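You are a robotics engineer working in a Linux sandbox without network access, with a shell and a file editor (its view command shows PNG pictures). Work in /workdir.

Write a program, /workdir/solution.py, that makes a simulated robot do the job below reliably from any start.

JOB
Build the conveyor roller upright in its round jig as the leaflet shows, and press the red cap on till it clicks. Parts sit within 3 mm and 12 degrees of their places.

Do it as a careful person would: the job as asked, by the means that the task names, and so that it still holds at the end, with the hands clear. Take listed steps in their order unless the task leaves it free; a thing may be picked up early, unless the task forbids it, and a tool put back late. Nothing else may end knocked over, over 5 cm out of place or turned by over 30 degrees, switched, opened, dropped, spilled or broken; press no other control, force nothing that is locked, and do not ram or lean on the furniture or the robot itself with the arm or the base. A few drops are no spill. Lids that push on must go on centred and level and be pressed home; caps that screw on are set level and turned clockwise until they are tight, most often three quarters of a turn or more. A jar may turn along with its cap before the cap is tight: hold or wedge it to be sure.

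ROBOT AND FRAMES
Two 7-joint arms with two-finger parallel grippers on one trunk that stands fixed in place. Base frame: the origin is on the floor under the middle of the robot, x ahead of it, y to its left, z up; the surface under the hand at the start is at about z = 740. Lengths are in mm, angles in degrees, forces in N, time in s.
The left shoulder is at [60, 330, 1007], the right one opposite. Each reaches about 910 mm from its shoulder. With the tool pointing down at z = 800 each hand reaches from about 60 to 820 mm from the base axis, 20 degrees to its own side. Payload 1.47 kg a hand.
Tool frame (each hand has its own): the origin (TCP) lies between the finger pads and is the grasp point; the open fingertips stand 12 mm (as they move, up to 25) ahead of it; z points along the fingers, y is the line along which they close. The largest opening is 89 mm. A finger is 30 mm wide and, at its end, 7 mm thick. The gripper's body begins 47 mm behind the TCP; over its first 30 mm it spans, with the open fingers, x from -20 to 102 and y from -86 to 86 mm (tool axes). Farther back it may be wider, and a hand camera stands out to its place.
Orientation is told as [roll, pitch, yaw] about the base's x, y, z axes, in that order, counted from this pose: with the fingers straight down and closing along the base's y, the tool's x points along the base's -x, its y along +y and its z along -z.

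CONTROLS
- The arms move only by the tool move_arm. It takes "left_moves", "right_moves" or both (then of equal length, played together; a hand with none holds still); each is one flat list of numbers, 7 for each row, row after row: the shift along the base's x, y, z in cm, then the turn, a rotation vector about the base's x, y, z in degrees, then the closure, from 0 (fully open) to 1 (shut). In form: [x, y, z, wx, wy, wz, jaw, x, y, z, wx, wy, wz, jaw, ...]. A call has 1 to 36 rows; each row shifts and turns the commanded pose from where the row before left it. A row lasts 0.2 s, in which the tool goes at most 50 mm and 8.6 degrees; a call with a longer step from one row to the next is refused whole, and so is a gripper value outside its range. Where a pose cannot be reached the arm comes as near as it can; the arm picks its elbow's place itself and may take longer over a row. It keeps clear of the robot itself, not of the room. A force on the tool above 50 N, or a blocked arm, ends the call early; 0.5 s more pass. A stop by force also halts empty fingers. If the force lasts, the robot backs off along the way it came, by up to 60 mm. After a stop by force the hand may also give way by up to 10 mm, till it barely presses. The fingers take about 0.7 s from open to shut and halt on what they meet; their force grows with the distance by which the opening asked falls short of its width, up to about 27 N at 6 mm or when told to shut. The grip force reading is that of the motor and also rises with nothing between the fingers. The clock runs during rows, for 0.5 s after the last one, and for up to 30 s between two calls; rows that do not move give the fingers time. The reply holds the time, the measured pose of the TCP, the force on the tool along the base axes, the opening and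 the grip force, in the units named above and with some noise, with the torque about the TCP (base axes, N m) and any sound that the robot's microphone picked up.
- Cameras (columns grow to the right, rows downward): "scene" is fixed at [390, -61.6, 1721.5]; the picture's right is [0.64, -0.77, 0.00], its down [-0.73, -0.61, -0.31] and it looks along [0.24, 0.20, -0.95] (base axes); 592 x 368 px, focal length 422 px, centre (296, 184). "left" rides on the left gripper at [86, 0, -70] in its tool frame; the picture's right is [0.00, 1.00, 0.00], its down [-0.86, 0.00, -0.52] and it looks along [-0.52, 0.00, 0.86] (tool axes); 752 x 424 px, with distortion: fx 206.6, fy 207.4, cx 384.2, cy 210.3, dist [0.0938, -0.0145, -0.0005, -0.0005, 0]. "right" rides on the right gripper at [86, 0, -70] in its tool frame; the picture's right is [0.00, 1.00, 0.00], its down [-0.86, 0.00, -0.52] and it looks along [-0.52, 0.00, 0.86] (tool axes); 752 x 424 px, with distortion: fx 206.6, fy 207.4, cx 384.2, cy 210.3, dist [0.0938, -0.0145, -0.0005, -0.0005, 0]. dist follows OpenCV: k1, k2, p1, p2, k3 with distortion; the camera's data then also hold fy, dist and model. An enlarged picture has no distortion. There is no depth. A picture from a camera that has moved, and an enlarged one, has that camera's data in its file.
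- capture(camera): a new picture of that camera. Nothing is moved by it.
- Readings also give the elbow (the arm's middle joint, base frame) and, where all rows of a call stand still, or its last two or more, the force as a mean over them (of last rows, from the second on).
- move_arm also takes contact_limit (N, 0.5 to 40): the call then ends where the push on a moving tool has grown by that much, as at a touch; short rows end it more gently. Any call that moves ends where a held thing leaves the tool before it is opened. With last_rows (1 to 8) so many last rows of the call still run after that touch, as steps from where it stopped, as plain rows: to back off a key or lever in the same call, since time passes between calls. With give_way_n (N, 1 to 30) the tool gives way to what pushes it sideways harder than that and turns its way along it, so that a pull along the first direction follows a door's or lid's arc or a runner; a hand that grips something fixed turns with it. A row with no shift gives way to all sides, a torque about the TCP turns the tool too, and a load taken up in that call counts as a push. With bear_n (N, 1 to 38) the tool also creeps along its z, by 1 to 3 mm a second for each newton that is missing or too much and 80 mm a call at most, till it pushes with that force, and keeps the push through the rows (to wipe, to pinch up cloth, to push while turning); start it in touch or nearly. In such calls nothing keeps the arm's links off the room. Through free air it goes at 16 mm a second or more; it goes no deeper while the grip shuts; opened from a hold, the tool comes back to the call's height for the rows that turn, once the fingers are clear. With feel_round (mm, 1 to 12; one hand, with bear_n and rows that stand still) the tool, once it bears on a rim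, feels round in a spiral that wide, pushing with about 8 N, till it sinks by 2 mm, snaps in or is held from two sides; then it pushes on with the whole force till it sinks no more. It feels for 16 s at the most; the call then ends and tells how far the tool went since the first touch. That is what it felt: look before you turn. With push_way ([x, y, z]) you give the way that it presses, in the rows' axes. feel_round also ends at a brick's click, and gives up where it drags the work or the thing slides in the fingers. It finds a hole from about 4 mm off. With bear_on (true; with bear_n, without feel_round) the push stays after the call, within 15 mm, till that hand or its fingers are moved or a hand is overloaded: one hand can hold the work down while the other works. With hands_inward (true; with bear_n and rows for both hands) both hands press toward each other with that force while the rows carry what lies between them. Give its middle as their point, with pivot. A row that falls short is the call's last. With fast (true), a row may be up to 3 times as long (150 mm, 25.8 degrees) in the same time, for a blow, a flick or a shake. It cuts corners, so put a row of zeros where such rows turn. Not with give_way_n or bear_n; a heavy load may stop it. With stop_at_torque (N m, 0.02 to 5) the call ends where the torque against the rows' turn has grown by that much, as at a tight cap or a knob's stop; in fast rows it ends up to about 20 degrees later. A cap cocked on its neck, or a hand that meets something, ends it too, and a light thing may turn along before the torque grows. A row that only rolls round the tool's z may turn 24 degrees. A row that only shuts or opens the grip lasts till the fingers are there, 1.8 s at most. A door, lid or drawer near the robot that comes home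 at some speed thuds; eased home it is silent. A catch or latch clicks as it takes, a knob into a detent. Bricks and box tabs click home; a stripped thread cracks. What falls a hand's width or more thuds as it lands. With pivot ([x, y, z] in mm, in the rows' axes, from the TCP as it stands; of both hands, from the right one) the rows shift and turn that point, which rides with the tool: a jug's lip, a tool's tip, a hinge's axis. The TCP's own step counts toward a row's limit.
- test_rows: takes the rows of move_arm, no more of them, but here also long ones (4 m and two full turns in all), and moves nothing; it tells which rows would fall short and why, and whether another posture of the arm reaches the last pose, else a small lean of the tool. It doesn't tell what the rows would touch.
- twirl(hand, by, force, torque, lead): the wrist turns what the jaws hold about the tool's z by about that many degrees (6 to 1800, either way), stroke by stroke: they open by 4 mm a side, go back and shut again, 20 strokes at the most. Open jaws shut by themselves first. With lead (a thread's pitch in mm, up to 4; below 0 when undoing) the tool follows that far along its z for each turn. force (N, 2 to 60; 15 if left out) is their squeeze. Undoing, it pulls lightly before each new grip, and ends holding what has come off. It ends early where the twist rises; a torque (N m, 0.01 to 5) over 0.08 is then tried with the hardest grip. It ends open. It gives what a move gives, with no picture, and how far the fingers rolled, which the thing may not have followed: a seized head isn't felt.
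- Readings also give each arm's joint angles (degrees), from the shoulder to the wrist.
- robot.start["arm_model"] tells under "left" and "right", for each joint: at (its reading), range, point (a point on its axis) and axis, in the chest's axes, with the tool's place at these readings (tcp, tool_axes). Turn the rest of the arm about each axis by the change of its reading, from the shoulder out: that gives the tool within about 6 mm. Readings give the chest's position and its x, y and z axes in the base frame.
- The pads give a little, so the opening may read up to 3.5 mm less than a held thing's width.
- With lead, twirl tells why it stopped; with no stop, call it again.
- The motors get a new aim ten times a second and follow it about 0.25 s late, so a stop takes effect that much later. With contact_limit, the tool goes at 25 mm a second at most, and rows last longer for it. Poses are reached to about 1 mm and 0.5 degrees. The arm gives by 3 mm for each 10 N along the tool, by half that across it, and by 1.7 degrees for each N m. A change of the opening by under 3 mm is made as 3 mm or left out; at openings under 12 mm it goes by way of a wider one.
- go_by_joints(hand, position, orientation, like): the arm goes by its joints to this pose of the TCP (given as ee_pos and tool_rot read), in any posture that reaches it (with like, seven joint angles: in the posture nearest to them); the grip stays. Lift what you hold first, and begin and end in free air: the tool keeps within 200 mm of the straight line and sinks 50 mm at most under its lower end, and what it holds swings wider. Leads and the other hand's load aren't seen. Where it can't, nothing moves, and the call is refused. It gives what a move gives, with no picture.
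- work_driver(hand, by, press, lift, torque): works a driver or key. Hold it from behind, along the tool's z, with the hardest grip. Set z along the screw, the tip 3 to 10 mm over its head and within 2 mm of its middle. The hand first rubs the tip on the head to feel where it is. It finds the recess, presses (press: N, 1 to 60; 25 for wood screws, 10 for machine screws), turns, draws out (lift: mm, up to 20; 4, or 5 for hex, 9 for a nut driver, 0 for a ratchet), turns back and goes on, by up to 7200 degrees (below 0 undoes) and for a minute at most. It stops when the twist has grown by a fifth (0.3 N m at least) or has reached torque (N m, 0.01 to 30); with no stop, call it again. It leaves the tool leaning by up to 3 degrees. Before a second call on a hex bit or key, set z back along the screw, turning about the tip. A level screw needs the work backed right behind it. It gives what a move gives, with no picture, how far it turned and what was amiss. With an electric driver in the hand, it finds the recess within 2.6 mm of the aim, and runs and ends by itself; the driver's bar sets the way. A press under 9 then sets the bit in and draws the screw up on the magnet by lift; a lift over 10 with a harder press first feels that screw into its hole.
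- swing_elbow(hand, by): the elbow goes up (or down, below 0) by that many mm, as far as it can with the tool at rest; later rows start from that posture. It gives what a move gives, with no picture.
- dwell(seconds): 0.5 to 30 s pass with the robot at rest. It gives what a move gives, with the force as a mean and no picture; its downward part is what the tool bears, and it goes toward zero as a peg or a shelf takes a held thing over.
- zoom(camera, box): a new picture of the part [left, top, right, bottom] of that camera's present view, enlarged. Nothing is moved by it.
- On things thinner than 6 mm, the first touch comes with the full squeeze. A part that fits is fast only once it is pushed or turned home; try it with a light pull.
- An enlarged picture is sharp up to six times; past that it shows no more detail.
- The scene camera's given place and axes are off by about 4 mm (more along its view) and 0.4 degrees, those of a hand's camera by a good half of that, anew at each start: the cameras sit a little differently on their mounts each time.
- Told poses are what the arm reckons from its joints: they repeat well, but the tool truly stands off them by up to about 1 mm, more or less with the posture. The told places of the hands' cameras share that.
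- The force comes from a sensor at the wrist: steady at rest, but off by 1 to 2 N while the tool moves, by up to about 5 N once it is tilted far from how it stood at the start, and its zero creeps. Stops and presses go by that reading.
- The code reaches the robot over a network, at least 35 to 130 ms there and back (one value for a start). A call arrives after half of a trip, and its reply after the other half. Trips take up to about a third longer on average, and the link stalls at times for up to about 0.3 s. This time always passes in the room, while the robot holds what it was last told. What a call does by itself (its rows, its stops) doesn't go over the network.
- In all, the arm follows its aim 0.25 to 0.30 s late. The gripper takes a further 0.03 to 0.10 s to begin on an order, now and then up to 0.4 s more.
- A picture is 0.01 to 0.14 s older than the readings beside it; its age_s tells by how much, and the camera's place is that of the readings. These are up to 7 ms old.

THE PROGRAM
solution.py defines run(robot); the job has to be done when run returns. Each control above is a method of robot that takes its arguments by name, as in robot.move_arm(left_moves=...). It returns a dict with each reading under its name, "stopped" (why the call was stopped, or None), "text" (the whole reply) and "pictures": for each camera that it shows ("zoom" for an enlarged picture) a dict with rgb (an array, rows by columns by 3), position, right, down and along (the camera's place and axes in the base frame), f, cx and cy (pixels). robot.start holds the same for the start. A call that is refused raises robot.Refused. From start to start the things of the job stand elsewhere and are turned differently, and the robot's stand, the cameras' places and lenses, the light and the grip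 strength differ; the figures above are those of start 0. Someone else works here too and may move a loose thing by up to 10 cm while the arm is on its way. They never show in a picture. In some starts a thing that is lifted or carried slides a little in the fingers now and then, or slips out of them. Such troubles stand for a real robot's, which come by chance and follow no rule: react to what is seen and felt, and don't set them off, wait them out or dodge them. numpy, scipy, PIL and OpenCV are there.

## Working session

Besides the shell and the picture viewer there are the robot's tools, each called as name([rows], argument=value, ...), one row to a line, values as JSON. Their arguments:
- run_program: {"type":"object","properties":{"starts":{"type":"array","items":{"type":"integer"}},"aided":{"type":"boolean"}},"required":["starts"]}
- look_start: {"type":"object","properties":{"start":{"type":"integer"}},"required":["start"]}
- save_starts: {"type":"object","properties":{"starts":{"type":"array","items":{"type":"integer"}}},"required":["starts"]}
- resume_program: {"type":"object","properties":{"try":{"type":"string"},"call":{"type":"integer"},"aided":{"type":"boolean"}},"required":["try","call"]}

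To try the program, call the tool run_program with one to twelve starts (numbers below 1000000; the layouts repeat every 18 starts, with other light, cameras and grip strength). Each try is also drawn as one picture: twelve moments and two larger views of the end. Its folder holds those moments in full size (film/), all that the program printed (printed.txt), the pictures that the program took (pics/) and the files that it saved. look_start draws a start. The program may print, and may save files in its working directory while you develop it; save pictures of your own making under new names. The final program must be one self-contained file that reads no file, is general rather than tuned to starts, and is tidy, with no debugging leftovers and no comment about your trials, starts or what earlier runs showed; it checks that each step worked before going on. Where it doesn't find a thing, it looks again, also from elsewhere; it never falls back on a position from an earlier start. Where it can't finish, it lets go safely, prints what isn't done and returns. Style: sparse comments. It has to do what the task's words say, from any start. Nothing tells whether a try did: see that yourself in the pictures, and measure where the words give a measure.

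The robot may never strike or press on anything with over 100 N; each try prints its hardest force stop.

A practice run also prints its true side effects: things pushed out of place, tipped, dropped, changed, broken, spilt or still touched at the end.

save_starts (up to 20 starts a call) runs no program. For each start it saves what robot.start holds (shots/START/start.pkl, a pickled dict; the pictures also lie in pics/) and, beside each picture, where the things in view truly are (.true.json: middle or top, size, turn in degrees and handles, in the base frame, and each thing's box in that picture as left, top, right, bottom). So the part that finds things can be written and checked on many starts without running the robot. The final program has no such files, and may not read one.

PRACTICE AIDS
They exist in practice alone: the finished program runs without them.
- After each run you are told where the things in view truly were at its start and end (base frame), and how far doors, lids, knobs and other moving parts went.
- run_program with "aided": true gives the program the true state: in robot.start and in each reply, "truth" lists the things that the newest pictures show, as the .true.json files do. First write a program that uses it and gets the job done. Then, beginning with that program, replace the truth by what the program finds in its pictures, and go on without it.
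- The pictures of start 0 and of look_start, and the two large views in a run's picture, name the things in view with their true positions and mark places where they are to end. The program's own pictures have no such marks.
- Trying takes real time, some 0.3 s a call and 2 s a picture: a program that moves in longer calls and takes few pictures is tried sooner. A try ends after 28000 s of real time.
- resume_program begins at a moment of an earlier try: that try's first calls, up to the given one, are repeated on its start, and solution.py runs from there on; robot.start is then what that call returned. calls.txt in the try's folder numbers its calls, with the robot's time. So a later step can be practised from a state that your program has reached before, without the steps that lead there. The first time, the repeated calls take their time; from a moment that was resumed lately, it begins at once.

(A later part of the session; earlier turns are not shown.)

```bash
cd /workdir/dev && cat p1_geom.py p4_parts.py p5_bench.py
```

```text
"""Builds the conveyor roller in its jig.

Parts are pinched with the fingers' corners and the hand leaning, so that the hand's
camera looks down the bore and the hand can follow each part down the shaft.
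Lengths are in mm, angles in degrees.
"""
import re
from dataclasses import dataclass, field, replace
from functools import lru_cache
from itertools import product

import cv2
import numpy as np
from scipy import ndimage
from scipy.spatial.transform import Rotation

UP = np.array([0.0, 0.0, 1.0])
TOOL_AT_REST = np.diag([-1.0, 1.0, -1.0])
LEAN = 47.0
SKIM = 1.2
HOVER = 50.0
FULL_OPENING = 89.0
CAMERA_PLACE = np.array([86.0, 0.0, -70.7])
CAMERA_AXES = np.array([[0.0, 1.0, 0.0], [-0.8563, 0.0, -0.5165], [-0.5165, 0.0, 0.8563]])


class Setback(Exception):
    """A step did not work, and may be tried again."""


class GiveUp(Exception):
    """The job cannot be finished."""


# ---------------------------------------------------------------- geometry

def unit(v):
    v = np.asarray(v, float)
    return v / np.linalg.norm(v, axis=-1, keepdims=True)


def length(v):
    return float(np.linalg.norm(v))


def turn(vector):
    return cv2.Rodrigues(np.radians(np.asarray(vector, float)))[0]


def turn_of(matrix):
    return np.degrees(Rotation.from_matrix(matrix).as_rotvec())


def turn_between(a, b):
    axis = np.cross(a, b)
    angle = np.degrees(np.arctan2(length(axis), a @ b))
    return turn(axis / max(length(axis), 1e-9) * angle)


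def heading(azimuth):
    return np.array([np.cos(np.radians(azimuth)), np.sin(np.radians(azimuth)), 0.0])


def azimuth_of(v):
    return float(np.degrees(np.arctan2(v[1], v[0])))


def tilt_of(axis):
    return float(np.degrees(np.arccos(np.clip(axis[2], -1, 1))))


def wrap(angle, period=360.0):
    return (angle + period / 2) % period - period / 2


def leaning(azimuth, lean=LEAN):
    """Tool axes with the fingers leaning toward the azimuth and the camera on the far side."""
    c, s = np.cos(np.radians(lean)), np.sin(np.radians(lean))
    x, z = c * heading(azimuth) + s * UP, s * heading(azimuth) - c * UP
    return np.column_stack([x, np.cross(z, x), z])


def upright_lean(axis):
    """The hand's lean at which an axis, given in the tool frame, stands upright."""
    return float(np.degrees(np.arctan2(axis[0], -axis[2])))


def tip_reach(opening):
    return np.sqrt(52.0 ** 2 - (opening / 2 - 10) ** 2) - 27.0


def finger_corner(opening):
    """The corner of the pads that is lowest in a leaning hand, in the tool frame."""
    return np.array([-15.0, 0.0, tip_reach(opening)])



# ---------------------------------------------------------------- the parts

@dataclass(frozen=True)
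class Part:
    name: str
    colour: str
    width: float
    height: float
    shape: Shape
    reversible: bool = True
    sure: float = 0.6       # a match that leaves no doubt

    @property
    def six_sided(self):
        return bool(self.shape.hexagons)

    def span(self, held):
        """The width between the fingers for a pose in the tool frame."""
        return self.height if abs(held.axis[1]) > 0.7 else self.width

    def rims(self, pose):
        points = np.concatenate([ring(self.width / 2, h * self.height, 12)[:, 0] for h in np.linspace(-0.5, 0.5, 9)])
        return pose.middle + points @ pose.rot.T


def both_ends(*pairs):
    return tuple((size, side * height) for size, height in pairs for side in (1, -1))


def tube(name, colour, width, height, bore):
    outer, half = width / 2, height / 2
    return Part(name, colour, width, height,
                Shape(((outer, -half, half),), both_ends((outer, half - 0.6), (bore / 2, half)), bore=bore / 2))


WHEEL = Part("black wheel", "black", 50, 14, Shape(
    ((25, -3.5, 3.5), (10.5, -7, 7)), both_ends((25, 4), (21, 5), (20, 3.5), (10.5, 7)), both_ends((10.5, 7)), 5.8),
    sure=0.52)
GEAR = Part("orange gear", "orange", 42, 16, Shape(
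    ((17.5, -5, 5), (10.5, -8, 8)), both_ends((10.5, 8)), both_ends((10.5, 8)), 5.8, teeth=(18, 17.7, 21.6, 5)),
    sure=0.5)
LONG_SPACER = tube("white spacer", "white", 19, 36, 12.2)
SHORT_SPACER = tube("blue spacer", "blue", 19, 22, 12.2)
BUSH = tube("yellow bush", "yellow", 22, 14, 8.5)
CAP = Part("red cap", "red", 16, 14, Shape(
    ((8, -7, 4.5), (5, 4.5, 7)), ((7.8, -6.9), (8, 4.5), (5, 7), (4.2, -7))), reversible=False)
JIG = Part("jig", "grey", 90, 41, Shape(
    ((45, -20.5, -4), (16, -4, 20)), ((45, -20.5), (45.1, -3.5), (44.05, -3.5), (15.55, 20.5), (5.05, 20.5))),
    reversible=False)
JIG_BASE = Shape(JIG.shape.barrels[:1], JIG.shape.rings[:3])
SHAFT = Part("shaft", "grey", 11.5, 165, Shape(
    ((4.9, -80.5, -60.5), (9, -60.5, -56.5), (4, 59.5, 80)), ((3, -82.5), (9, -60.5), (9, -56.5), (2.6, 82.5)),
    prism=(10, -56.5, 55.5)), reversible=False, sure=0.42)
ORDER = (SHAFT, WHEEL, LONG_SPACER, WHEEL, SHORT_SPACER, WHEEL, GEAR, BUSH, CAP)
COLLAR = 4.0
BOTTOM_PIN = 22.0
TOP_PIN = 27.0
BOARD_THICKNESS = 6.0
BOARD_COLOUR = np.array([0.42, 0.57, 0.49], np.float32)
HUES = {"red": -3, "orange": 26, "yellow": 54, "blue": 217}


# ---------------------------------------------------------------- finding parts

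def greenish(view):
    red, green, blue = cv2.split(cv2.GaussianBlur(view.rgb, (0, 0), 1.0))
    return (green * green > 1.27 * red * blue) & (green > 1.08 * red) & (green > blue) & (green > 35)


def coloured(view, colour):
    """How much each pixel is of a colour, from 0 to 1, judged against the board's green."""
    board = greenish(view)
    if colour == "grey":
        return ~board
    gain = BOARD_COLOUR / np.median(view.rgb[board], 0) if board.mean() > 0.03 else np.float32(1 / 255)
    hue, saturation, value = cv2.split(cv2.cvtColor(cv2.GaussianBlur(view.rgb, (0, 0), 0.7) * gain, cv2.COLOR_RGB2HSV))
    if colour == "black":
        return (value < 0.4) & (saturation < 0.4) & ~(board & (value > 0.25))
    if colour == "white":
        return np.clip((value * (1 - saturation) - 0.48) / 0.25, 0, 1)
    reach = {"red": 17, "orange": 12, "yellow": 16, "blue": 20}[colour]
    return (np.abs(wrap(hue - HUES[colour])) < reach) & (saturation > 0.38) & (value > 0.15)


def spots(view, part, floor, hidden=None):
    """The pixels where a patch of the part's colour and size stands out most, each with its contrast."""
    scale = view.scale(view.onto(view.size / 2, floor))
    size = max(3, int(15 * scale) | 1)
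    mask = coloured(view, part.colour).astype(np.float32)
    if hidden is not None:
        mask[hidden] = 0
    mask = cv2.morphologyEx(mask, cv2.MORPH_CLOSE, cv2.getStructuringElement(cv2.MORPH_ELLIPSE, (size, size)))
    radius = scale * part.width / 2
    inner, outer = (ndimage.gaussian_filter(mask, share * radius) for share in (0.6, 1.3))
    contrast = inner - outer
    peaks = np.argwhere((contrast == ndimage.maximum_filter(contrast, int(2 * radius))) & (contrast > 0.13))
    found = [(float(contrast[row, column]), np.array([column, row], float)) for row, column in peaks]
    return sorted(found, key=lambda spot: -spot[0])


def upright_guesses(view, part, pixel, floor):
    tall = part.height > 1.5 * part.width
    return [Pose(view.onto(pixel, floor + part.height / 2 + rise) - rise * UP)
            for rise in ((0, part.height / 2) if tall else (0,))]


def other_guesses(view, part, pixel, floor):
    """The part propped on an edge, on its side or upside down."""
    ways = [(18, azimuth) for azimuth in (0, 90, 180, 270)]
    ways += [(90, azimuth) for azimuth in range(0, 180 if part.reversible else 360, 30)]
    ways += [] if part.reversible else [(180, 0)]
    return [Pose(view.onto(pixel, floor + (part.width if tilt == 90 else part.height) / 2),
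                 turn(tilt * heading(azimuth + 90))) for tilt, azimuth in ways]


def fit_part(views, part, guess, shift=2.5, tilt=7.0):
    spread = along(guess.rot, [shift] * 3 + [tilt, tilt, 6 if part.shape.teeth else 0])
    if abs(guess.axis[2]) < 0.1:
        spread = spread * [1, 1, 0.3, 0.2, 0.2, 1.3]
    pose = fit_closely(views, replace(part.shape, hexagons=()), guess, spread)
    return fit_flats(views, part.shape, pose) if part.six_sided else pose


def flipped(pose):
    return Pose(pose.middle, pose.rot @ turn([180, 0, 0]), pose.match)


def colour_share(view, part, pose):
    """How much of the part's body, as the pose puts it in the picture, has the part's colour."""
    body = Pose(pose.middle, 0.8 * pose.rot)
    return float(view.sample(coloured(view, part.colour).astype(np.float32), part.rims(body)[None]).mean())


def overlap(view, part, pose, patch):
    """How well the part's silhouette and a patch of pixels cover each other, from 0 to 1."""
    points = np.concatenate([ring(*r)[:, 0] for r in part.shape.rings]) @ pose.rot.T + pose.middle
    hull = cv2.convexHull(np.int32(16 * view.project(points).clip(-9000, 9000)))
    silhouette = cv2.fillConvexPoly(np.zeros(patch.shape, np.uint8), hull, 1, shift=4) > 0
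    return (silhouette & patch).sum() / max((silhouette | patch).sum(), 1)


def patch_at(view, part, pixel, floor):
    """The pixels of a smooth, plainly coloured part."""
    if part.colour not in HUES or part.shape.teeth:
        return None
    rows, columns = np.indices(view.rgb.shape[:2])
    near = np.hypot(columns - pixel[0], rows - pixel[1]) < 1.2 * part.width * view.scale(view.onto(pixel, floor))
    points = cv2.findNonZero(np.uint8(ndimage.binary_opening(coloured(view, part.colour) & near, iterations=2)))
    return None if points is None else cv2.fillConvexPoly(np.zeros(near.shape, np.uint8), cv2.convexHull(points), 1) > 0


def recognise(view, part, pixels, floor):
    """The part's pose at one of the pixels, the first that leaves no doubt or else the likeliest."""
    best, top = None, -1.0
    rounds = [(upright_guesses,), (other_guesses,)] if part.reversible else [(upright_guesses, other_guesses)]
    for kinds, pixel in product(rounds, pixels):
        patch = patch_at(view, part, pixel, floor)
        for guess in (guess for guesses in kinds for guess in guesses(view, part, pixel, floor)):
            pose = fit_part([view], part, guess)
            merit = pose.match - (0 if patch is None else 3 * np.clip(0.96 - overlap(view, part, pose, patch), 0, 0.15))
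            if merit > top:
                best, top = pose, merit
        if top > part.sure:
            break
    return best if best and best.match > 0.65 * part.sure else None


def streaks(view, floor, count):
    """The middle and direction of the thin streaks that differ most from the board."""
    board = greenish(view)
    if board.mean() < 0.03:
        return []
    z, pitch = floor + 14, 2.0
    middle = view.onto(view.size / 2, z)
    steps = np.arange(-200, 201) * pitch
    points = middle + np.stack([*np.meshgrid(steps, steps, indexing="ij"), np.zeros((len(steps),) * 2)], -1)
    unlike = np.linalg.norm(view.rgb / np.median(view.rgb[board], 0) - 1, axis=2).clip(0, 0.5).astype(np.float32)
    flat = view.sample(np.maximum(unlike, np.float32(0.5) * ~board), points)
    flat[~view.shows(points)] = 0.5
    offsets = np.stack(np.meshgrid(*[np.arange(-42, 43) * pitch] * 2, indexing="ij"), -1)
    found = []
    for azimuth in range(0, 180, 5):
        ahead, aside = offsets @ heading(azimuth)[:2], offsets @ heading(azimuth + 90)[:2]
        strips = [np.float32((np.abs(ahead) < 78) & (np.abs(aside - at) < 3.5)) for at in (0, -14, 14)]
        streak, left, right = (cv2.filter2D(flat, -1, strip / strip.sum()) for strip in strips)
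        contrast = streak - np.maximum(left, right)
        peak = np.unravel_index(contrast.argmax(), contrast.shape)
        found.append((contrast[peak], azimuth, points[peak]))
    guesses = []
    for contrast, azimuth, point in sorted(found, key=lambda f: -f[0]):
        if contrast > 0.05 and all(length(other - point) > 50 for other, _ in guesses):
            guesses.append((point, azimuth))
    return guesses[:count]


def lying(azimuth):
    return np.column_stack([UP, heading(azimuth - 90), heading(azimuth)])


def fit_lying_shaft(views, guess):
    """The shaft's pose at the height and slope of the guess."""
    guesses = [Pose(guess.at(shift), guess.rot) for shift in (-9, 0, 9)]
    rough = best_fit(views, SHAFT.shape, guesses, along(guess.rot, [0, 2, 4, 1.5, 0, 0]), blurs=(2, 1.2, 0.6, 0.3))
    return fit_closely(views, SHAFT.shape, rough, along(rough.rot, [0.3, 1.5, 1.5, 0.5, 0.1, 2]))


def right_way_round(views, poses):
    """That pose of the shaft with which its collar and pins suit the pictures best."""
    return max(poses, key=lambda pose: pose.match + match_of(views, replace(SHAFT.shape, prism=()), pose, 0.3))


def find_lying_shaft(view, floor, count):
    return [right_way_round([view], [fit_lying_shaft([view], Pose(point, lying(azimuth + way))) for way in (0, 180)])
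            for point, azimuth in streaks(view, floor, count)]


def triangulate_shaft(above, near, pose, floor):
    """The shaft's pose from two pictures: it may lie in its cradle, on the board or across something."""
    views, pixel = [above, near], above.project(pose.middle)

    def guesses(rests):
        return [Pose(above.onto(pixel, floor + height), turn(slope * heading(azimuth + 90)) @ lying(azimuth))
                for height, slope in rests for azimuth in azimuth_of(pose.axis) + np.array([0, 180])]

    level = right_way_round(views, [fit_lying_shaft(views, guess) for guess in guesses([(21, 0), (7, 2)])])
    rests = [(height, slope) for height in range(9, 36, 2) for slope in range(-20, 21, 2) if height > 4 + abs(slope)]
    others = sorted(guesses(rests), key=lambda guess: -match_of(views, SHAFT.shape, guess, 0.8))[:12:4]
    propped = best_fit(views, SHAFT.shape, others, [1.5, 1.5, 1.5, 1, 1, 1], blurs=(0.7, 0.3, 0.1))
    return propped if propped.match > level.match + 0.12 else level


def fit_held(view, part, expected):
    """The pose of a part between the fingers, in which it may have slid down or swivelled."""
    _, rot, opening = view.hand
    if part is SHAFT:
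        across = unit(np.cross(rot[:, 1], expected.axis))
        square = np.column_stack([across, np.cross(expected.axis, across), expected.axis])
        expected = replace(expected, rot=square @ turn(UP * (30 if opening < 10.6 else 0)))
    spin = [0, 0, 0, *expected.axis * (part.six_sided or part is SHAFT)]
    sliding = np.r_[along(rot, [0.7, 0.2, 0.7, 0, 0, 0]), [[0, 0, 2.5, 0, 0, 0], spin]]
    swivelling = np.r_[along(rot, [1, 0.2, 1, 0, 1 if part is SHAFT else 4, 0]), [[0, 0, 1.5, 0, 0, 0], spin]]
    slid = best_of(*(fit_closely([view], part.shape, expected.changed(np.r_[-sunk * UP, 0, 0, 0]), sliding)
                     for sunk in ((0, 7, 14) if part.height > 20 else (0, 5))))
    poses = [fit_closely([view], part.shape, slid, swivelling)]
    if max(slid.match, poses[0].match) < min(part.sure, expected.match - 0.08):
        swivels = [slid.changed(np.r_[0, 0, 0, pitch * rot[:, 1]]) for pitch in (-30, -18, -7, 7, 18, 30)]
        poses += [fit_closely([view], part.shape, guess, 2 * swivelling) if part is SHAFT else fit_part([view], part, guess)
< truncated lines 345-562 >
...   ([-15, half, tip - 40], [15, half + 7, tip]), ([-10, half + 7, tip - 56], [10, half + 16, tip - 9]),
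             ([-15, half, -75], [15, half * 0.75 + 50, tip - 50])]
    points = [np.stack(np.meshgrid(*[np.linspace(a, b, 2 + int((b - a) / 8)) for a, b in zip(low, high)]), -1)
              for low, high in boxes]
    camera = [(75, -76), (95, -64), (110, -87), (90, -99)]
    points += [line([a[0], y, a[1]], [b[0], y, b[1]], 6)[:, 0] for a, b in zip(camera, camera[1:] + camera[:1])
               for y in (0, 6, 13)]
    points = np.concatenate([p.reshape(-1, 3) for p in points])
    points = np.concatenate([points, points * [1, -1, 1]])
    return np.r_[np.c_[points, np.zeros(len(points))], [[0, 0, z, 50] for z in range(-180, -241, -20)]]


def clearance(points, radii, columns):
    low = points[:, 2] - radii < columns[:, 3].max() + 15
    points, radii = points[low, None], radii[low, None]
    aside = np.hypot(points[..., 0] - columns[:, 0], points[..., 1] - columns[:, 1]) - columns[:, 2] - 2
    return (np.maximum(aside, points[..., 2] - columns[:, 3]) - radii).min(initial=15)


def park_pose(arm):
    return np.array([350.0, 290.0 * arm.kinematics.outward, 1100.0]), leaning(0, 40)


def upright_hold(held, azimuth):
    """Tool axes, turned to the azimuth, with which the held part stands upright."""
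    rot = leaning(azimuth)
    return turn_between(rot @ held.axis, UP) @ rot


def propped(part, pose):
    """Whether a part neither stands nor lies flat, so that it is best set down before it is used."""
    return part is not SHAFT and abs(wrap(tilt_of(pose.axis), 90)) > 6


def right_way_up(part, held):
    """A held pose, with that end of a reversible part called its top which the hand can turn upward."""
    return flipped(held) if part.reversible and not -45 < upright_lean(held.axis) <= 135 else held


@dataclass
class Reach:
    arm: Arm
    pos: np.ndarray
    rot: np.ndarray
    opening: float
    cost: float

    def holding(self, part, pose):
        """The pose that a part has in the tool frame once the pads have squared it up."""
        held = pose.inside(self.pos, self.rot)
        square = unit(held.axis * ([0, 1, 0] if abs(held.axis[1]) > 0.7 else [1, 0, 1]))
        return right_way_up(part, Pose(held.middle * [1, 0, 1], turn_between(held.axis, square) @ held.rot, 1.0))


class Planner:
    def __init__(self, bench):
        self.bench = bench

    def balls(self, arm, pos, rot, opening):
        hand = hand_points(round(opening))
        back, wrist = arm.kinematics.wrist(pos, rot)
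        onward = unit(arm.kinematics.shoulder - wrist) + 0.1 * UP
        forearm = np.r_[np.linspace(back, wrist, 4), wrist + np.arange(20, 161, 20)[:, None] * onward]
        return np.r_[pos + hand[:, :3] @ rot.T, forearm], np.r_[hand[:, 3], np.full(len(forearm), 50)]

    def floor_gap(self, arm, pos, rot, opening):
        points, radii = self.balls(arm, pos, rot, opening)
        return (points[:, 2] - radii - self.bench.floor(points)).min()

    def gap(self, arm, pos, rot, opening, columns):
        return clearance(*self.balls(arm, pos, rot, opening), columns)

    def strain(self, arm, pos, rot):
        """How awkward a pose is for the arm; infinite if it is out of reach."""
        body = arm.kinematics
        back, wrist = body.wrist(pos, rot)
        stretch, out = length(wrist - body.shoulder), body.outward * (wrist - body.shoulder)[1]
        idle = park_pose(arm)[0] * [1, -1, 1]
        if not 130 < stretch < 638 or out > 50 or length((back - idle)[:2]) < 150:
            return np.inf
        twist = abs(wrap(azimuth_of(np.cross(UP, rot[:, 1])) - azimuth_of(back - body.shoulder)))
        return np.inf if twist > 135 else twist + max(stretch - 590, 0) + 0.15 * max(-out - 330, 0) + max(out, 0)

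    def over(self, arm, pos, rot, hang=0.0):
        """Where the hand can come in and leave above pos. `hang` is how far a held thing reaches below the TCP."""
        clear = max(self.bench.columns()[:, 3].max() + 52, self.bench.top + 150) if self.bench.jig else pos[2]
        high = np.r_[pos[:2], max(pos[2], clear + max(hang, 28))]
        wrist = arm.kinematics.wrist(high, rot)[1] - arm.kinematics.shoulder
        excess = length(wrist[:2]) - np.sqrt(max(625 ** 2 - wrist[2] ** 2, 0))
        return high - max(excess, 0) * unit(wrist * [1, 1, 0])

    def confirmed(self, options):
        """The cheapest option that the arm's joints allow."""
        for reach in sorted((o for o in options if o.cost < np.inf), key=lambda o: o.cost)[:12]:
            body = reach.arm.kinematics
            joints, _ = body.posture(reach.pos, reach.rot)
            if joints is not None and body.follow(joints, self.over(reach.arm, reach.pos, reach.rot), reach.rot) is not None:
                return reach
        return None

    def passable(self, arm, part, held, waypoints, goal):
        """Whether straight moves through the waypoints are free for hand and part, and leave the goal within reach."""
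        columns, body = self.bench.columns(), arm.kinematics
        pos, rot, joints = arm.aim, arm.aim_rot, arm.joints
        for next_pos, next_rot in waypoints:
            shift, spin = next_pos - pos, turn_of(next_rot @ rot.T)
            count = 1 + int(max(length(shift) / 20, length(spin) / 8))
            for _ in range(count):
                pos, rot = pos + shift / count, turn(spin / count) @ rot
                joints = body.follow(joints, pos, rot)
                if joints is None or body.elbow_out(body.forward(joints)[2]) > 40:
                    return False
                rims = part.rims(held.carried(pos, rot))
                points, radii = self.balls(arm, pos, rot, part.span(held))
                points, radii = np.r_[points, rims], np.r_[radii, np.zeros(len(rims))]
                if clearance(points, radii, columns) < 6 or (points[:, 2] - radii).min() < self.bench.top + 10:
                    return False
        joints = body.follow(joints, goal, rot)
        return joints is not None and np.all((joints > body.limits[0] + 10) & (joints < body.limits[1] - 10))

    def reach(self, arm, pos, rot, width, columns, cost=0.0):
        """A pose that the hand comes down to from above, opened round a width, with what it costs."""
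        cost += self.strain(arm, pos, rot)
        if cost < np.inf:
            way = np.linspace(pos + HOVER * UP, self.over(arm, pos, rot), 4)
            for play in (12, 7):
                gap = min(self.gap(arm, at, rot, width + play, columns) for at in (pos, *way[1:3]))
                if gap > 1:
                    return Reach(arm, pos, rot, width + play, cost + 5 * max(10 - gap, 0) + 5 * (12 - play))
        return Reach(arm, pos, rot, width, np.inf)

    def grip(self, arm, middle, depth, span, azimuth, lean, columns, cost):
        """A grip whose lowest pad corners reach `depth` below a part's middle, or as far as the floor lets them."""
        rot, side, angle = leaning(azimuth, lean), np.sign(lean), np.radians(abs(lean))
        behind = depth * np.tan(angle)
        ahead = min(depth / np.tan(angle), 30 / np.cos(angle) - behind)
        corner = middle - depth * UP - side * (ahead - behind) / 2 * heading(azimuth)
        pos = corner - rot @ (finger_corner(span - 1.5) * [side, 1, 1])
        if self.strain(arm, pos, rot) < np.inf:
            lift = max(0, *(SKIM - self.floor_gap(arm, pos, rot, span + play) for play in (-1.5, 12)))
            if lift < min(depth + 1.5, 7.5):
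                return self.reach(arm, pos + lift * UP, rot, span, columns, cost + 8 * lift)
        return Reach(arm, pos, rot, span, np.inf)

    def grips(self, arms, part, pose, handy=True, built=None, offsets=(0,)):
        """Grips on a loose part. The handy ones hold it the way that it can go into the stack."""
        middle, azimuth = pose.middle, azimuth_of(pose.axis)
        if abs(pose.axis[2]) > 0.7:
            depth = part.height / 2 - SKIM
            leans = (LEAN,) if handy else (LEAN, 25, 62, 5, -20)
            ways = [(part.width, a, lean, 0, 300 * abs(pose.axis @ heading(a + 90)) + abs(lean - LEAN))
                    for a in range(-130, 131, 10) for lean in leans]
        else:
            depth = np.clip(middle[2] - self.bench.floor(middle) - SKIM, 4, 14)
            turns = (0, 180) if part.reversible or not handy else (0,)
            leans = (-22, -12, -4) if handy else (-20, 5, 25, LEAN)
            ways = [(part.width, azimuth + t, lean, 0, 1.5 * abs(lean + 25)) for t in turns for lean in leans]
            if part is not SHAFT and handy:
                flush = [(part.width, azimuth + t, -4, 16 - part.height / 2, 35) for t in turns]
                ways = flush if part is CAP else ways + flush
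            elif part is not SHAFT:
                ways += [(part.height, azimuth + t, lean, 0, 80) for t in (90, -90) for lean in leans]
        columns = self.bench.columns(pose, built)
        grips = [self.grip(arm, middle + (shift + offset) * heading(a), depth, span, a, lean, columns, cost)
                 for arm in arms for span, a, lean, shift, cost in ways for offset in offsets
                 if not offset or abs(lean) < 30]
        return sorted((grip for grip in grips if grip.cost < np.inf), key=lambda grip: grip.cost)

    def ways_on(self, arm, part, held):
        """Poses at which the hand can let go of the part at its place in the stack."""
        bench = self.bench
        if part is not ORDER[len(bench.built)] or abs(held.axis[1]) > 0.1 or not 38 < upright_lean(held.axis) < 95:
            return
        columns, azimuths = bench.columns(), np.arange(-130, 131, 10.0)
        if part is SHAFT:
            seated, travel, drops = bench.boss + (SHAFT.height / 2 - BOTTOM_PIN) * UP, BOTTOM_PIN, (0,)
        else:
            seated = np.r_[bench.boss[:2], bench.seat + part.height / 2]
            travel = bench.tip.middle[2] - bench.seat
            drops = np.arange(0, np.clip(travel - 7 - TOP_PIN * part.six_sided, 1, 40), 1.5)
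            if part.six_sided:
                first = azimuth_of(bench.tip.rot[:, 0]) - azimuth_of(upright_hold(held, 0) @ held.rot[:, 0])
                azimuths = wrap(first + np.arange(0, 360, 60))
        for azimuth in azimuths:
            rot = upright_hold(held, azimuth)
            pos = seated - rot @ held.middle
            cost = max(self.strain(arm, pos + rise * UP, rot) for rise in (0, travel + 15))
            for drop in drops if cost < np.inf else ():
                if self.gap(arm, pos + drop * UP, rot, part.width + 3, columns) > 0.8:
                    yield Reach(arm, pos + drop * UP, rot, part.width + 14, cost + drop)
                    break

    def straight_plan(self, arms, part, pose):
        """A grip from which the same hand can put the part in its place."""
        if propped(part, pose):
            return None
        options = []
        for arm in arms:
            for grip in self.grips([arm], part, pose)[:8]:
                onward = min((way.cost for way in self.ways_on(arm, part, grip.holding(part, pose))), default=np.inf)
                options.append(replace(grip, cost=grip.cost + onward))
        return self.confirmed(options)

    def plan(self, arms, part, pose):
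        return (self.straight_plan(arms, part, pose) or self.confirmed(self.grips(arms, part, pose, handy=False))
                or self.confirmed(self.grips(arms, part, pose, handy=False, offsets=(-9, 9))))

    def lookout(self, arms, point):
        """A pose from which a hand's camera sees a point from above."""
        options = []
        for arm in arms:
            azimuth = azimuth_of(point - arm.kinematics.shoulder)
            for back in (0, 70, 140, 210, 280):
                pos, rot = point + 200 * UP - back * heading(azimuth), leaning(azimuth)
                options.append(Reach(arm, pos, rot, FULL_OPENING, self.strain(arm, pos, rot) + back / 3))
        return self.confirmed(options)

    def serves_stack(self, arm):
        """Whether the arm can work at the top of the stack from a wide enough range of sides."""
        top = self.bench.boss + 160 * UP
        return sum(self.strain(arm, top - rot @ finger_corner(30), rot) < np.inf
                   for rot in map(leaning, range(-130, 131, 10))) > 6

    def way_down(self, arm, arms, part, held):
        """A pose at which the hand can leave the part on a free place, so that a handy grip is then to be had."""
        takers = [other for other in arms if self.serves_stack(other)] or arms
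        upright = upright_lean(held.axis)
        holds = [(leaning(0, np.clip(lean, -32, 60)), False) for lean in wrap(upright + np.array([90, -90]))
                 if -55 < lean < 75]
        if abs(held.axis[1]) > 0.7:
            holds = [(leaning(0, 25), False)]
        elif part is not SHAFT and -30 < upright < 72:
            holds.insert(0, (upright_hold(held, 0), True))
        for allowed in (50, 110, 200):
            for hold, standing in holds:
                for place in self.bench.free_places()[:60]:
                    way = self.way_down_at(place, arm, takers, part, held, hold, standing, allowed + 60 * (not standing))
                    if way:
                        return way
        for place in self.bench.free_places():
            rot = leaning(azimuth_of(place - arm.kinematics.shoulder), 20)
            rims = part.rims(held.carried(np.zeros(3), rot))
            pos = place - rot @ held.middle * [1, 1, 0] + max(-rims[:, 2].min(), 30) * UP
            way = self.confirmed([self.reach(arm, pos, rot, part.span(held), self.bench.columns())])
            if way:
                return way
        raise Setback(f"there is no free place for the {part.name}")

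    def way_down_at(self, place, arm, takers, part, held, hold, standing, allowed):
        bench, columns = self.bench, self.bench.columns()

        def handy(pose):
            grips = self.grips(takers, part, pose, built=bench.built if part is SHAFT else ORDER)
            return grips and grips[0].cost < allowed

        rest = place + (part.height if standing else part.width) / 2 * UP
        if standing and not handy(Pose(rest)):
            return None
        options = []
        for azimuth in range(-130, 131, 10):
            rot = turn(UP * azimuth) @ hold
            pos = rest - rot @ held.middle
            rims = part.rims(held.carried(pos, rot))
            if self.strain(arm, pos, rot) > allowed + 25 or bench.off_board(rims).max() > -10:
                continue
            if clearance(rims, np.zeros(len(rims)), columns) < 12:
                continue
            lift = max(0, SKIM - self.floor_gap(arm, pos, rot, part.span(held)), place[2] - rims[:, 2].min())
            if lift < 12 and (standing or handy(Pose(rest, lying(azimuth_of(rot @ held.axis))))):
                options.append(self.reach(arm, pos + lift * UP, rot, part.span(held), columns))
        return self.confirmed([option for option in options if option.cost < allowed + 25])
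```

```bash
cd /workdir/dev && cat p6_job.py
```

```text
# ---------------------------------------------------------------- the job

class Job:
    def __init__(self, robot):
        self.robot = robot
        self.arms = [Arm(robot, side) for side in ("left", "right")]
        self.bench = Bench()
        self.planner = Planner(self.bench)
        self.load = self.overview = None
        self.surveys = 0

    # ---- getting about

    def hang(self, rot):
        """How far the held part reaches below the TCP."""
        if not self.load:
            return 0.0
        _, part, held = self.load
        return -part.rims(held.carried(np.zeros(3), rot))[:, 2].min()

    def rise(self, arm):
        high = self.planner.over(arm, arm.aim, arm.aim_rot, self.hang(arm.aim_rot))
        if high[2] > arm.aim[2] + 1:
            straight = HOVER
            if self.bench.tip and length((arm.aim - self.bench.boss)[:2]) < 35:
                straight = max(HOVER, self.bench.tip.middle[2] + 45 - arm.aim[2])
            arm.go(arm.aim + min(straight, high[2] - arm.aim[2]) * UP, step=15)
            arm.go(high, step=30)

    def park(self, arm):
        if not arm.parked:
            self.rise(arm)
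            arm.travel(*park_pose(arm))
            arm.parked = True

    def come_over(self, arm, pos, rot):
        for other in self.arms:
            if other is not arm:
                self.park(other)
        self.rise(arm)
        arm.travel(self.planner.over(arm, pos, rot, self.hang(rot)), rot, toward=pos)

    def carry(self, pos, rot, goal):
        """Takes the held part to a pose, by a short and low way if there is one."""
        arm, part, held = self.load
        climb = max(pos[2] - arm.aim[2], 0) * UP
        ways = [[], [(arm.aim + climb / 2, arm.aim_rot)], [(arm.aim + climb, arm.aim_rot)],
                [(arm.aim + climb + 45 * UP, arm.aim_rot), (pos + 45 * UP, rot)]]
        for waypoints in ways:
            if self.planner.passable(arm, part, held, waypoints + [(pos, rot)], goal):
                for waypoint in waypoints:
                    arm.go(*waypoint)
                break
        else:
            self.come_over(arm, pos, rot)
        arm.go(pos, rot, rest=2)

    def feel_down(self, arm, by, step, force=4):
        """Lowers the hand. Returns False if it met something."""
        return arm.shift(-by * UP, step=step, contact_limit=force)

    # ---- looking

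    def look_from(self, arm, eye, rot, point, zoom):
        self.come_over(arm, eye - rot @ CAMERA_PLACE, rot)
        arm.go(opening=FULL_OPENING, rest=2)
        return arm.look(point, zoom)

    def get_ready(self):
        for arm in self.arms:
            self.park(arm)
            arm.go(opening=FULL_OPENING, rest=1)
        self.bench.find_board([arm.look(np.array([600.0, 0.0, self.bench.top]), 1.1) for arm in self.arms])
        for arm in self.arms:
            self.calibrate(arm)
        self.survey()

    def calibrate(self, arm):
        """Finds where the hand's camera truly sits, by the fingers' outline against the board."""
        found = []
        for ahead, aside in ((-20, 170), (20, 90), (-10, 230), (30, 30)):
            arm.mount = np.zeros(3)
            rot = leaning(0)
            eye = self.bench.middle + [ahead, aside * arm.kinematics.outward, 340]
            view = self.look_from(arm, eye, rot, eye - rot @ (CAMERA_PLACE - [0, 0, 5]), 2.6)
            (pos, rot, opening), view.hand = view.hand, None
            guesses = [Pose(pos + deeper * view.axes[2] + lower * view.axes[1], rot)
                       for deeper in (-7, 0, 7) for lower in (-5, 0, 5)]
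            pads = best_fit([view], Pads(opening), guesses, [2, 2, 2, 0, 0, 0], blurs=(1, 0.5, 0.2), trust=0.001)
            found.append(pads.inside(pos, rot))
            if pads.match > 0.68:
                break
        if best_of(*found).match < 0.45:
            raise Setback(f"the {arm.side} camera does not see its fingers well")
        arm.mount = -best_of(*found).middle

    def survey(self):
        """Looks over the whole board, each time from somewhere else."""
        bench = self.bench
        ahead, aside, height = ((-110, 170, 450), (-40, 110, 420), (-130, 250, 470), (-70, 210, 380))[self.surveys % 4]
        self.surveys += 1
        views = []
        for arm in self.arms:
            side = arm.kinematics.outward
            eye = bench.middle + [ahead, aside * side, height]
            views.append(self.look_from(arm, eye, leaning(0, 23), bench.middle + [-15, 170 * side, 0], height / 250))
        jig = bench.find_jig(views) or bench.jig
        if jig is None:
            raise Setback("the jig is not in sight")
        if bench.jig is None:
            self.gauge_jig(jig)
        elif length((jig.middle - bench.jig.middle)[:2]) > 8:
            known = bench.jig
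            bench.place_jig(jig)
            try:
                self.measure_jig(self.look_at_stack())
            except Setback:
                bench.place_jig(known)
        bench.find_board(views)
        bench.take_stock(views)

    def look_at_stack(self, aside=0):
        bench = self.bench
        back, height = (30, 230) if bench.tip is None else (180, 335)
        options = []
        for arm in self.arms:
            azimuth = azimuth_of(bench.boss - arm.kinematics.shoulder) + aside * arm.kinematics.outward
            eye, rot = bench.boss - back * heading(azimuth) + height * UP, leaning(azimuth)
            options.append((self.planner.strain(arm, eye - rot @ CAMERA_PLACE, rot) + 40 * arm.parked, eye, rot, arm))
        _, eye, rot, arm = min(options, key=lambda option: option[0])
        return self.look_from(arm, eye, rot, bench.boss + (-10 if bench.tip is None else 70) * UP, 3.6)

    def gauge_jig(self, rough):
        """Measures the jig from right above, and by its size in the picture the height of the board."""
        bench = self.bench
        bench.jig = rough
        try:
            view = self.look_at_stack()
        finally:
            bench.jig = None
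        guesses = [Pose(view.onto(view.project(rough.middle), rough.middle[2] + rise)) for rise in range(-16, 17, 8)]
        jig = best_fit([view], JIG.shape, guesses, [5, 5, 3, 0, 0, 0], blurs=(2.5, 1.2, 0.6, 0.3))
        jig = fit_closely([view], JIG.shape, jig, [1, 1, 4, 0, 0, 0])
        if jig.match < 0.55:
            raise Setback("the jig is not seen well")
        bench.jig, bench.top = jig, jig.middle[2] - JIG.height / 2

    def measure_jig(self, view):
        bench = self.bench
        shape = JIG_BASE if bench.tip else JIG.shape
        jig = best_of(*(fit_closely([view], shape, bench.jig, [aside, aside, 0, 0, 0, 0]) for aside in (3, 0.8)))
        if jig.match < 0.3:
            raise Setback("the jig is not where it was")
        if not bench.tip or length(jig.middle - bench.jig.middle) > 2:
            bench.place_jig(jig)

    def measure_tip(self, view, free, spread, needed):
        """Measures where the shaft's tip is and how its flats are turned. Returns whether it was seen well."""
        bench = self.bench
        shape = shaft_top(free)
        guess = Pose(np.r_[bench.tip.middle[:2], bench.boss[2] + SHAFT.height - BOTTOM_PIN], bench.tip.rot)
        tip = fit_closely([view], replace(shape, hexagons=(), prism=()), guess, [spread, spread, 0, 0, 0, 0])
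        if shape.hexagons:
            turned = [Pose(tip.middle, tip.rot @ turn(UP * angle)) for angle in range(-30, 30, 3)]
            tip = max(turned, key=lambda pose: match_of([view], shape, pose, 0.2))
            tip = fit([view], shape, tip, [0.2, 0.2, 0.3, 0, 0, 2], blurs=(0.2, 0.1))
        if tip.match > needed:
            bench.tip = tip
        return tip.match > needed

    def inspect(self, part):
        """The part's pose if it is in the jig or on the shaft."""
        for aside in (0, 25 if self.surveys % 2 else -25):
            view = self.look_at_stack(aside)
            self.measure_jig(view)
            pose = self.bench.find_standing_shaft(view) if part is SHAFT else self.bench.find_on_shaft(view, part)
            if pose:
                return pose
        return None

    def locate(self, arm, part, expected):
        """Finds the part from high above, near where it was seen last."""
        bench = self.bench
        arm.go(opening=FULL_OPENING, rest=2)
        self.overview = view = arm.look(expected.middle, 2.6 if part is SHAFT else 3)
        if part is SHAFT:
            pose = right_way_round([view], [fit_lying_shaft([view], way) for way in (expected, flipped(expected))])
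            pose = best_of(pose, *find_lying_shaft(view, bench.top, 2))
            pose = pose if pose.match > 0.2 else None
        else:
            pixels = [pixel for _, pixel in bench.candidates(view, part)]
            pixels.sort(key=lambda pixel: length(pixel - view.project(expected.middle)))
            pose = recognise(view, part, pixels[:4], bench.top)
            if pose and (pose.match < part.sure or tilt_of(pose.axis) > 6):
                view = arm.look(pose.middle, 6 if part.width < 30 else 4.5)
                pose = recognise(view, part, [view.project(pose.middle)], bench.top)
        if pose is None:
            bench.mistaken.append((part, expected.middle))
            raise Setback(f"the {part.name} is not where it was seen")
        pose = bench.at_rest(view, part, pose, 6)
        bench.update(expected, part, pose)
        return pose

    def refine(self, arm, part, pose):
        """The part's pose from close above."""
        view = arm.look(pose.middle, 2.4 if part is SHAFT else 4)
        if part is SHAFT:
            pose = triangulate_shaft(self.overview, view, pose, self.bench.floor(pose.middle))
        else:
            pose = fit_part([view], part, pose, 1.5, 3)
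        if pose.match < 0.65 * part.sure:
            raise Setback(f"the {part.name} is no longer under the hand")
        return self.bench.at_rest(view, part, pose, 3.5)

    def holds(self):
        arm, part, held = self.load
        return abs(arm.width - part.span(held) + 0.7) < 3

    def look_in_hand(self):
        """Measures how the part sits between the fingers. Returns the picture."""
        arm, part, held = self.load
        if not self.holds():
            raise Setback(f"the {part.name} is not between the fingers")
        point, zoom = (held.at(35), 1.3) if part is SHAFT else (held.middle, 4 if part.width > 30 else 6)
        view = arm.look(arm.pos + arm.rot @ point, zoom)
        expected = held.carried(*view.hand[:2])
        pose = fit_held(view, part, expected)
        if not part.reversible:
            poses = pose, fit_held(view, part, replace(flipped(expected), match=0.0))
            pose = right_way_round([view], poses) if part is SHAFT else best_of(*poses)
        if pose.match < 0.55 * part.sure:
            raise Setback(f"the {part.name} sits badly between the fingers")
        self.load = arm, part, right_way_up(part, pose.inside(*view.hand[:2]))
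        return view

    # ---- picking up and putting down

    def approach(self, part, pose):
        """Brings a hand over a loose part. Returns its pose and a grip, if there is one."""
        planner = self.planner
        first = part is not SHAFT and planner.plan(self.arms, part, pose) or planner.lookout(self.arms, pose.middle)
        if first is None:
            self.bench.mistaken.append((part, pose.middle))
            raise Setback(f"the {part.name} is out of reach")
        self.come_over(first.arm, first.pos, first.rot)
        pose = self.locate(first.arm, part, pose)
        grip = planner.plan(self.arms, part, pose)
        if grip and (grip.arm is not first.arm or length(grip.pos - first.pos) > 10 or length(grip.rot - first.rot) > 0.05):
            self.come_over(grip.arm, grip.pos, grip.rot)
        return pose, grip

    def pick(self, part, expected, grip, lift=HOVER):
        """Takes the part from under the hand. Returns the pose that it had."""
        bench, arm = self.bench, grip.arm
        arm.go(opening=FULL_OPENING)
        arm.go(grip.pos + HOVER * UP, grip.rot, step=30, rest=2)
        pose = self.refine(arm, part, expected)
        span = part.span(grip.holding(part, expected))
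        if abs(pose.axis[2]) < 0.7:
            spin = turn(UP * wrap(azimuth_of(pose.axis) - azimuth_of(expected.axis), 180))
            grip.pos, grip.rot = expected.middle + spin @ (grip.pos - expected.middle), spin @ grip.rot
        grip.pos = grip.pos + pose.middle - expected.middle
        grip.pos = grip.pos + max(0, SKIM - self.planner.floor_gap(arm, grip.pos, grip.rot, span - 1.5)) * UP
        if part is SHAFT and not bench.posts and pose.middle[2] > bench.top + 14:
            bench.posts = [[*(pose.at(h) + aside * np.cross(UP, pose.axis))[:2], 6, pose.middle[2] + 1]
                           for h in (-37.5, 32.5) for aside in (-7, 0, 7)]
        arm.go(opening=grip.opening)
        arm.settle(grip.pos + HOVER * UP, grip.rot, 0.8)
        self.reach_down(grip, part, span)
        held = replace(grip, pos=arm.pos, rot=arm.rot).holding(part, pose)
        bench.update(expected)
        self.load = arm, part, held
        arm.move(opening=0, rest=2)
        if not self.holds():
            raise Setback(f"the fingers missed the {part.name}")
        arm.go(arm.aim + lift * UP, step=12, rest=2)
        return pose

    def reach_down(self, grip, part, span):
        """Lowers the open fingers round the part, as far as the surface under it lets them."""
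        arm, bench = grip.arm, self.bench
        gap, gap_shut = (self.planner.floor_gap(arm, grip.pos, grip.rot, w) for w in (grip.opening, span - 1.5))
        beyond = gap + 3 if gap_shut < 4 else 0
        if not (self.feel_down(arm, HOVER - 6, 4) and self.feel_down(arm, 6 + beyond, 1, 3)):
            touched = arm.pos[2] - (grip.pos[2] - gap)
            if touched > gap + 3:
                raise Setback(f"the fingers met something beside the {part.name}")
            if beyond and abs(touched) < 3 and bench.off_board(grip.pos) < -25:
                bench.set_top(bench.top + touched / 2)
            arm.go(arm.aim + (gap - gap_shut + 1) * UP)
        arm.go(rest=2)

    def let_go(self, opening):
        arm, self.load = self.load[0], None
        arm.go(opening=opening, rest=1)

    def put_aside(self):
        arm, part, held = self.load
        way = self.planner.way_down(arm, self.arms, part, held)
        self.carry(way.pos + 35 * UP, way.rot, way.pos)
        if self.feel_down(arm, 25, 3):
            self.feel_down(arm, 12, 1)
        self.let_go(way.opening)
        pose = held.carried(arm.pos, arm.rot)
        standing = abs(pose.axis[2]) > 0.7
        pose.middle[2] = self.bench.top + (part.height if standing else part.width) / 2
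        pose.rot = pose.rot if standing else lying(azimuth_of(pose.axis))
        self.bench.update(None, part, pose)
        self.rise(arm)
        return pose

    def make_room(self, part, pose):
        """Moves the nearest loose neighbour of a part that no hand can get at."""
        for kind, other in sorted(self.bench.loose, key=lambda entry: length(entry[1].middle - pose.middle))[1:]:
            if length(other.middle - pose.middle) < 130 and self.planner.plan(self.arms, kind, other):
                return self.shift_aside(kind, other)
        raise Setback(f"no hand can get at the {part.name}")

    def shift_aside(self, part, pose):
        pose, grip = self.approach(part, pose)
        if grip is None:
            raise Setback(f"no hand can get at the {part.name}")
        self.pick(part, pose, grip)
        self.put_aside()

    def fetch(self, part):
        """Ends with the part held so that it can go into the stack, after setting it down elsewhere if need be."""
        poses = [pose for kind, pose in self.bench.loose if kind is part]
        if not poses:
            raise Setback(f"the {part.name} is not in sight")
        pose = min(poses, key=lambda p: length(p.middle - self.bench.boss) + 400 * self.bench.doubts(part, p))
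        for _ in range(4):
            pose, grip = self.approach(part, pose)
            if grip is None:
                self.make_room(part, pose)
                continue
            way = None if propped(part, self.pick(part, pose, grip)) else self.way_on()
            if way:
                return way
            pose = self.put_aside()
        raise Setback(f"the {part.name} cannot be held the right way")

    def take_off(self, part, pose):
        """Lifts a part that is stuck on the shaft off it."""
        grip = self.planner.confirmed(self.planner.grips(self.arms, part, pose))
        if grip is None:
            raise Setback(f"no hand can get at the {part.name} on the shaft")
        self.come_over(grip.arm, grip.pos, grip.rot)
        self.pick(part, pose, grip, self.bench.tip.middle[2] + 10 - pose.at(-part.height / 2)[2])
        way = self.way_on()
        if way is None:
            raise Setback(f"the {part.name} is held the wrong way")
        return way

    def way_on(self):
        arm, part, held = self.load
        if next(self.planner.ways_on(arm, part, held), None) is None:
            return None
        self.look_in_hand()
        return self.planner.confirmed(self.planner.ways_on(*self.load))

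    def clear_the_way(self):
        """Moves the parts that the stack would later bar the way to."""
        for part, pose in list(self.bench.loose):
            if part is not SHAFT and length((pose.middle - self.bench.boss)[:2]) < 200:
                grips = self.planner.grips(self.arms, part, pose, built=ORDER)
                if not grips or grips[0].cost > 130:
                    self.shift_aside(part, pose)

    # ---- building

    def stand_shaft(self, way):
        bench, arm = self.bench, way.arm
        ahead = unit(way.rot[:, 2] * [1, 1, 0])
        inward = np.cross(UP, ahead) * np.sign(np.cross(UP, ahead) @ (arm.kinematics.shoulder - way.pos) + 1e-6)
        self.carry(way.pos + (BOTTOM_PIN + 25) * UP - 35 * ahead + 100 * inward, way.rot, way.pos)
        self.measure_jig(arm.look(bench.boss, 4))
        self.look_in_hand()
        for offset in ((0, 0), (-2.5, 0), (2.5, 0), (0, 2.5), (0, -2.5), (-5, 0), (5, 0)):
            held = self.load[2]
            if not 38 < upright_lean(held.axis) < 100:
                break
            rot = turn_between(way.rot @ held.axis, UP) @ way.rot
            aim = bench.boss + offset[0] * ahead + offset[1] * inward
            arm.settle(aim + 12 * UP - rot @ held.at(-SHAFT.height / 2), rot)
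            if self.feel_down(arm, 12 + BOTTOM_PIN + 6, 1.4):
                arm.go(arm.aim + 45 * UP, step=10)
                raise Setback("the shaft missed the jig")
            arm.ease_in()
            self.look_in_hand()
            off = self.foot() - bench.boss
            if abs(off[2] + BOTTOM_PIN) < 6 and length(off[:2]) < 7:
                bench.tip = Pose(bench.boss + (SHAFT.height - BOTTOM_PIN) * UP)
                self.let_go(way.opening + 10)
                arm.go(arm.aim - 45 * ahead, step=15)
                return
            arm.go(arm.aim + (10 - off[2]) * UP, step=10, rest=2)
        raise Setback("the shaft does not go into the jig")

    def foot(self):
        """The middle of the held part's lower end."""
        arm, part, held = self.load
        return held.carried(arm.pos, arm.rot).at(-part.height / 2)

    def line_up(self, rot, nudge=0.0):
        """Brings the held part's bore right over the shaft's tip. Returns the tool axes."""
        arm, part, held = self.load
        tip = self.bench.tip
        rot = turn_between(rot @ held.axis, UP) @ rot
        if part.six_sided:
            rot = turn(UP * wrap(azimuth_of(tip.rot[:, 0]) - azimuth_of(rot @ held.rot[:, 0]), 60)) @ rot
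        arm.settle(tip.middle + nudge + 6 * UP - rot @ held.at(-part.height / 2), rot, 0.4)
        return rot

    def thread(self, way):
        bench = self.bench
        arm, part, held = self.load
        ahead = unit(way.rot[:, 2] * [1, 1, 0])
        lowest = (way.pos + way.rot @ held.middle)[2] - part.height / 2
        sight = way.rot @ (held.at(part.height / 2) - CAMERA_PLACE) + part.width / 2 * ahead
        slant = max(sight @ ahead / -sight[2], 0)
        back = part.width / 2 + max(16, (part.height + 40) * slant)
        self.carry(way.pos + (bench.tip.middle[2] + 10 - lowest) * UP - back * ahead, way.rot, way.pos)
        for nudge in (0, -1.5, 1.5):
            self.look_in_hand()
            if not 30 < upright_lean(self.load[2].axis) < 97:
                raise Setback(f"the {part.name} has swivelled between the fingers")
            if not self.measure_tip(arm.look(bench.tip.at(-15), 6), bench.tip.middle[2] - bench.seat, 1.5, 0.2):
                raise Setback("the shaft's tip is not where it was")
            rot = self.line_up(way.rot, nudge * slant * ahead)
            if part.six_sided and abs(upright_lean(self.load[2].axis) - LEAN) < 4:
                self.measure_tip(self.look_in_hand(), bench.tip.middle[2] - bench.seat, 0.6, 0.45)
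                self.line_up(rot)
            if self.slide_down(lowest):
                self.let_go(way.opening)
                arm.go(arm.aim + 1.5 * UP - (part.width / 2 + 32) * ahead, step=15)
                return
            arm.go(arm.aim + (bench.tip.middle[2] + 10 - self.foot()[2]) * UP, step=6)
            arm.go(arm.aim - back * ahead, rest=2)
        raise Setback(f"the {part.name} does not go down the shaft")

    def slide_down(self, lowest):
        """Lowers the held part along the shaft. Returns whether it got far enough to be let go."""
        (arm, part, _), bench = self.load, self.bench
        tip = bench.tip.middle[2]
        end = lowest - (2 if lowest < bench.seat + 1 else 0)
        enough = tip - (TOP_PIN + 5 if part.six_sided else 3 if part is CAP else 9)
        for twist in (15, -30, 45, 0) if part.six_sided else (0,):
            for z, step in ((tip - TOP_PIN - 5, 1.4), (lowest + 4, 4), (end, 1)):
                z, foot = max(z, end), self.foot()[2]
                if z < foot - 0.3:
                    free = arm.move(arm.aim + bench.on_shaft(z) - bench.on_shaft(foot), step=step, contact_limit=5)
                    if not free and (self.foot()[2] < lowest + 8 or not self.holds() or arm.press_down(5, 3) < 2):
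                        break
            if not self.holds():
                raise Setback(f"the {part.name} left the fingers")
            if self.foot()[2] < max(enough, lowest + 3):
                return True
            if not twist or self.foot()[2] > tip - 15:
                break
            axis, third = bench.on_shaft(arm.aim[2]), turn(UP * twist / 3)
            arm.go(arm.aim + 4 * UP)
            for _ in range(3):
                arm.go(axis + third @ (arm.aim - axis), third @ arm.aim_rot)
        return False

    def press_cap(self, cap):
        """Presses on the cap with the shut fingers, harder and harder, till it clicks."""
        bench, planner = self.bench, self.planner
        top = bench.on_shaft(cap.at(CAP.height / 2)[2])
        options = []
        for arm in self.arms:
            for lean in (12, 20, 30, 40, 50):
                for azimuth in range(-90, 91, 15):
                    rot = leaning(azimuth, lean)
                    pos = top - rot @ finger_corner(0)
                    options.append(Reach(arm, pos, rot, 0, planner.strain(arm, pos, rot) + 2 * lean + 30 * arm.parked))
        way = planner.confirmed(options)
        if way is None:
            raise Setback("no hand can get at the cap's top")
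        arm = way.arm
        self.come_over(arm, way.pos, way.rot)
        arm.go(opening=0, rest=1)
        arm.settle(way.pos + 8 * UP)
        self.feel_down(arm, 16, 1, 3)
        for force in (14, 26, 38):
            arm.press_down(force, 11)
            if self.clicked():
                break
        arm.shift(25 * UP, step=5)
        if not self.clicked():
            raise Setback("the cap has not clicked")

    def clicked(self):
        return any(arm.clicked for arm in self.arms)

    def add(self, part, again):
        bench = self.bench
        pose = self.inspect(part) if again else None
        if pose is None or bench.stuck(part, pose):
            way = self.take_off(part, pose) if pose else self.fetch(part)
            for arm in self.arms:
                arm.clicked = False
            self.stand_shaft(way) if part is SHAFT else self.thread(way)
            pose = self.inspect(part)
        if pose is None or bench.stuck(part, pose):
            raise Setback(f"the {part.name} is not in its place")
        if part is CAP:
            self.press_cap(pose)
            if self.inspect(part) is None:
                raise Setback("the cap came off")
        bench.count_in(part)

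    def free_hands(self):
        if self.load:
            arm, part, _ = self.load
            if self.holds():
                self.put_aside()
            else:
                self.let_go(max(part.width, arm.width) + 14)
        for arm in self.arms:
            if not arm.parked:
                self.rise(arm)

    def persist(self, step, tries):
        """Tries a step till it works. After a setback the hands are freed and the bench is looked over."""
        for attempt in range(tries):
            try:
                if attempt:
                    self.free_hands()
                    if self.bench.jig:
                        self.survey()
                return step(attempt > 0)
            except Exception as trouble:
                print(f"Setback: {trouble}.")
        raise GiveUp

    def build(self):
        self.persist(lambda again: self.get_ready(), 3)
        try:
            self.persist(lambda again: self.clear_the_way(), 3)
        except GiveUp:
            self.persist(lambda again: self.free_hands(), 3)
        for part in ORDER:
            self.persist(lambda again: self.add(part, again), 10)

    def withdraw(self):
        for step in (self.free_hands, *(lambda arm=arm: self.park(arm) for arm in self.arms)):
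            try:
                step()
            except Exception as trouble:
                print(f"Setback: {trouble}.")


def run(robot):
    job = Job(robot)
    try:
        job.build()
    except GiveUp:
        print("Not done: " + ", ".join(part.name for part in ORDER[len(job.bench.built):]) + ".")
    job.withdraw()
```

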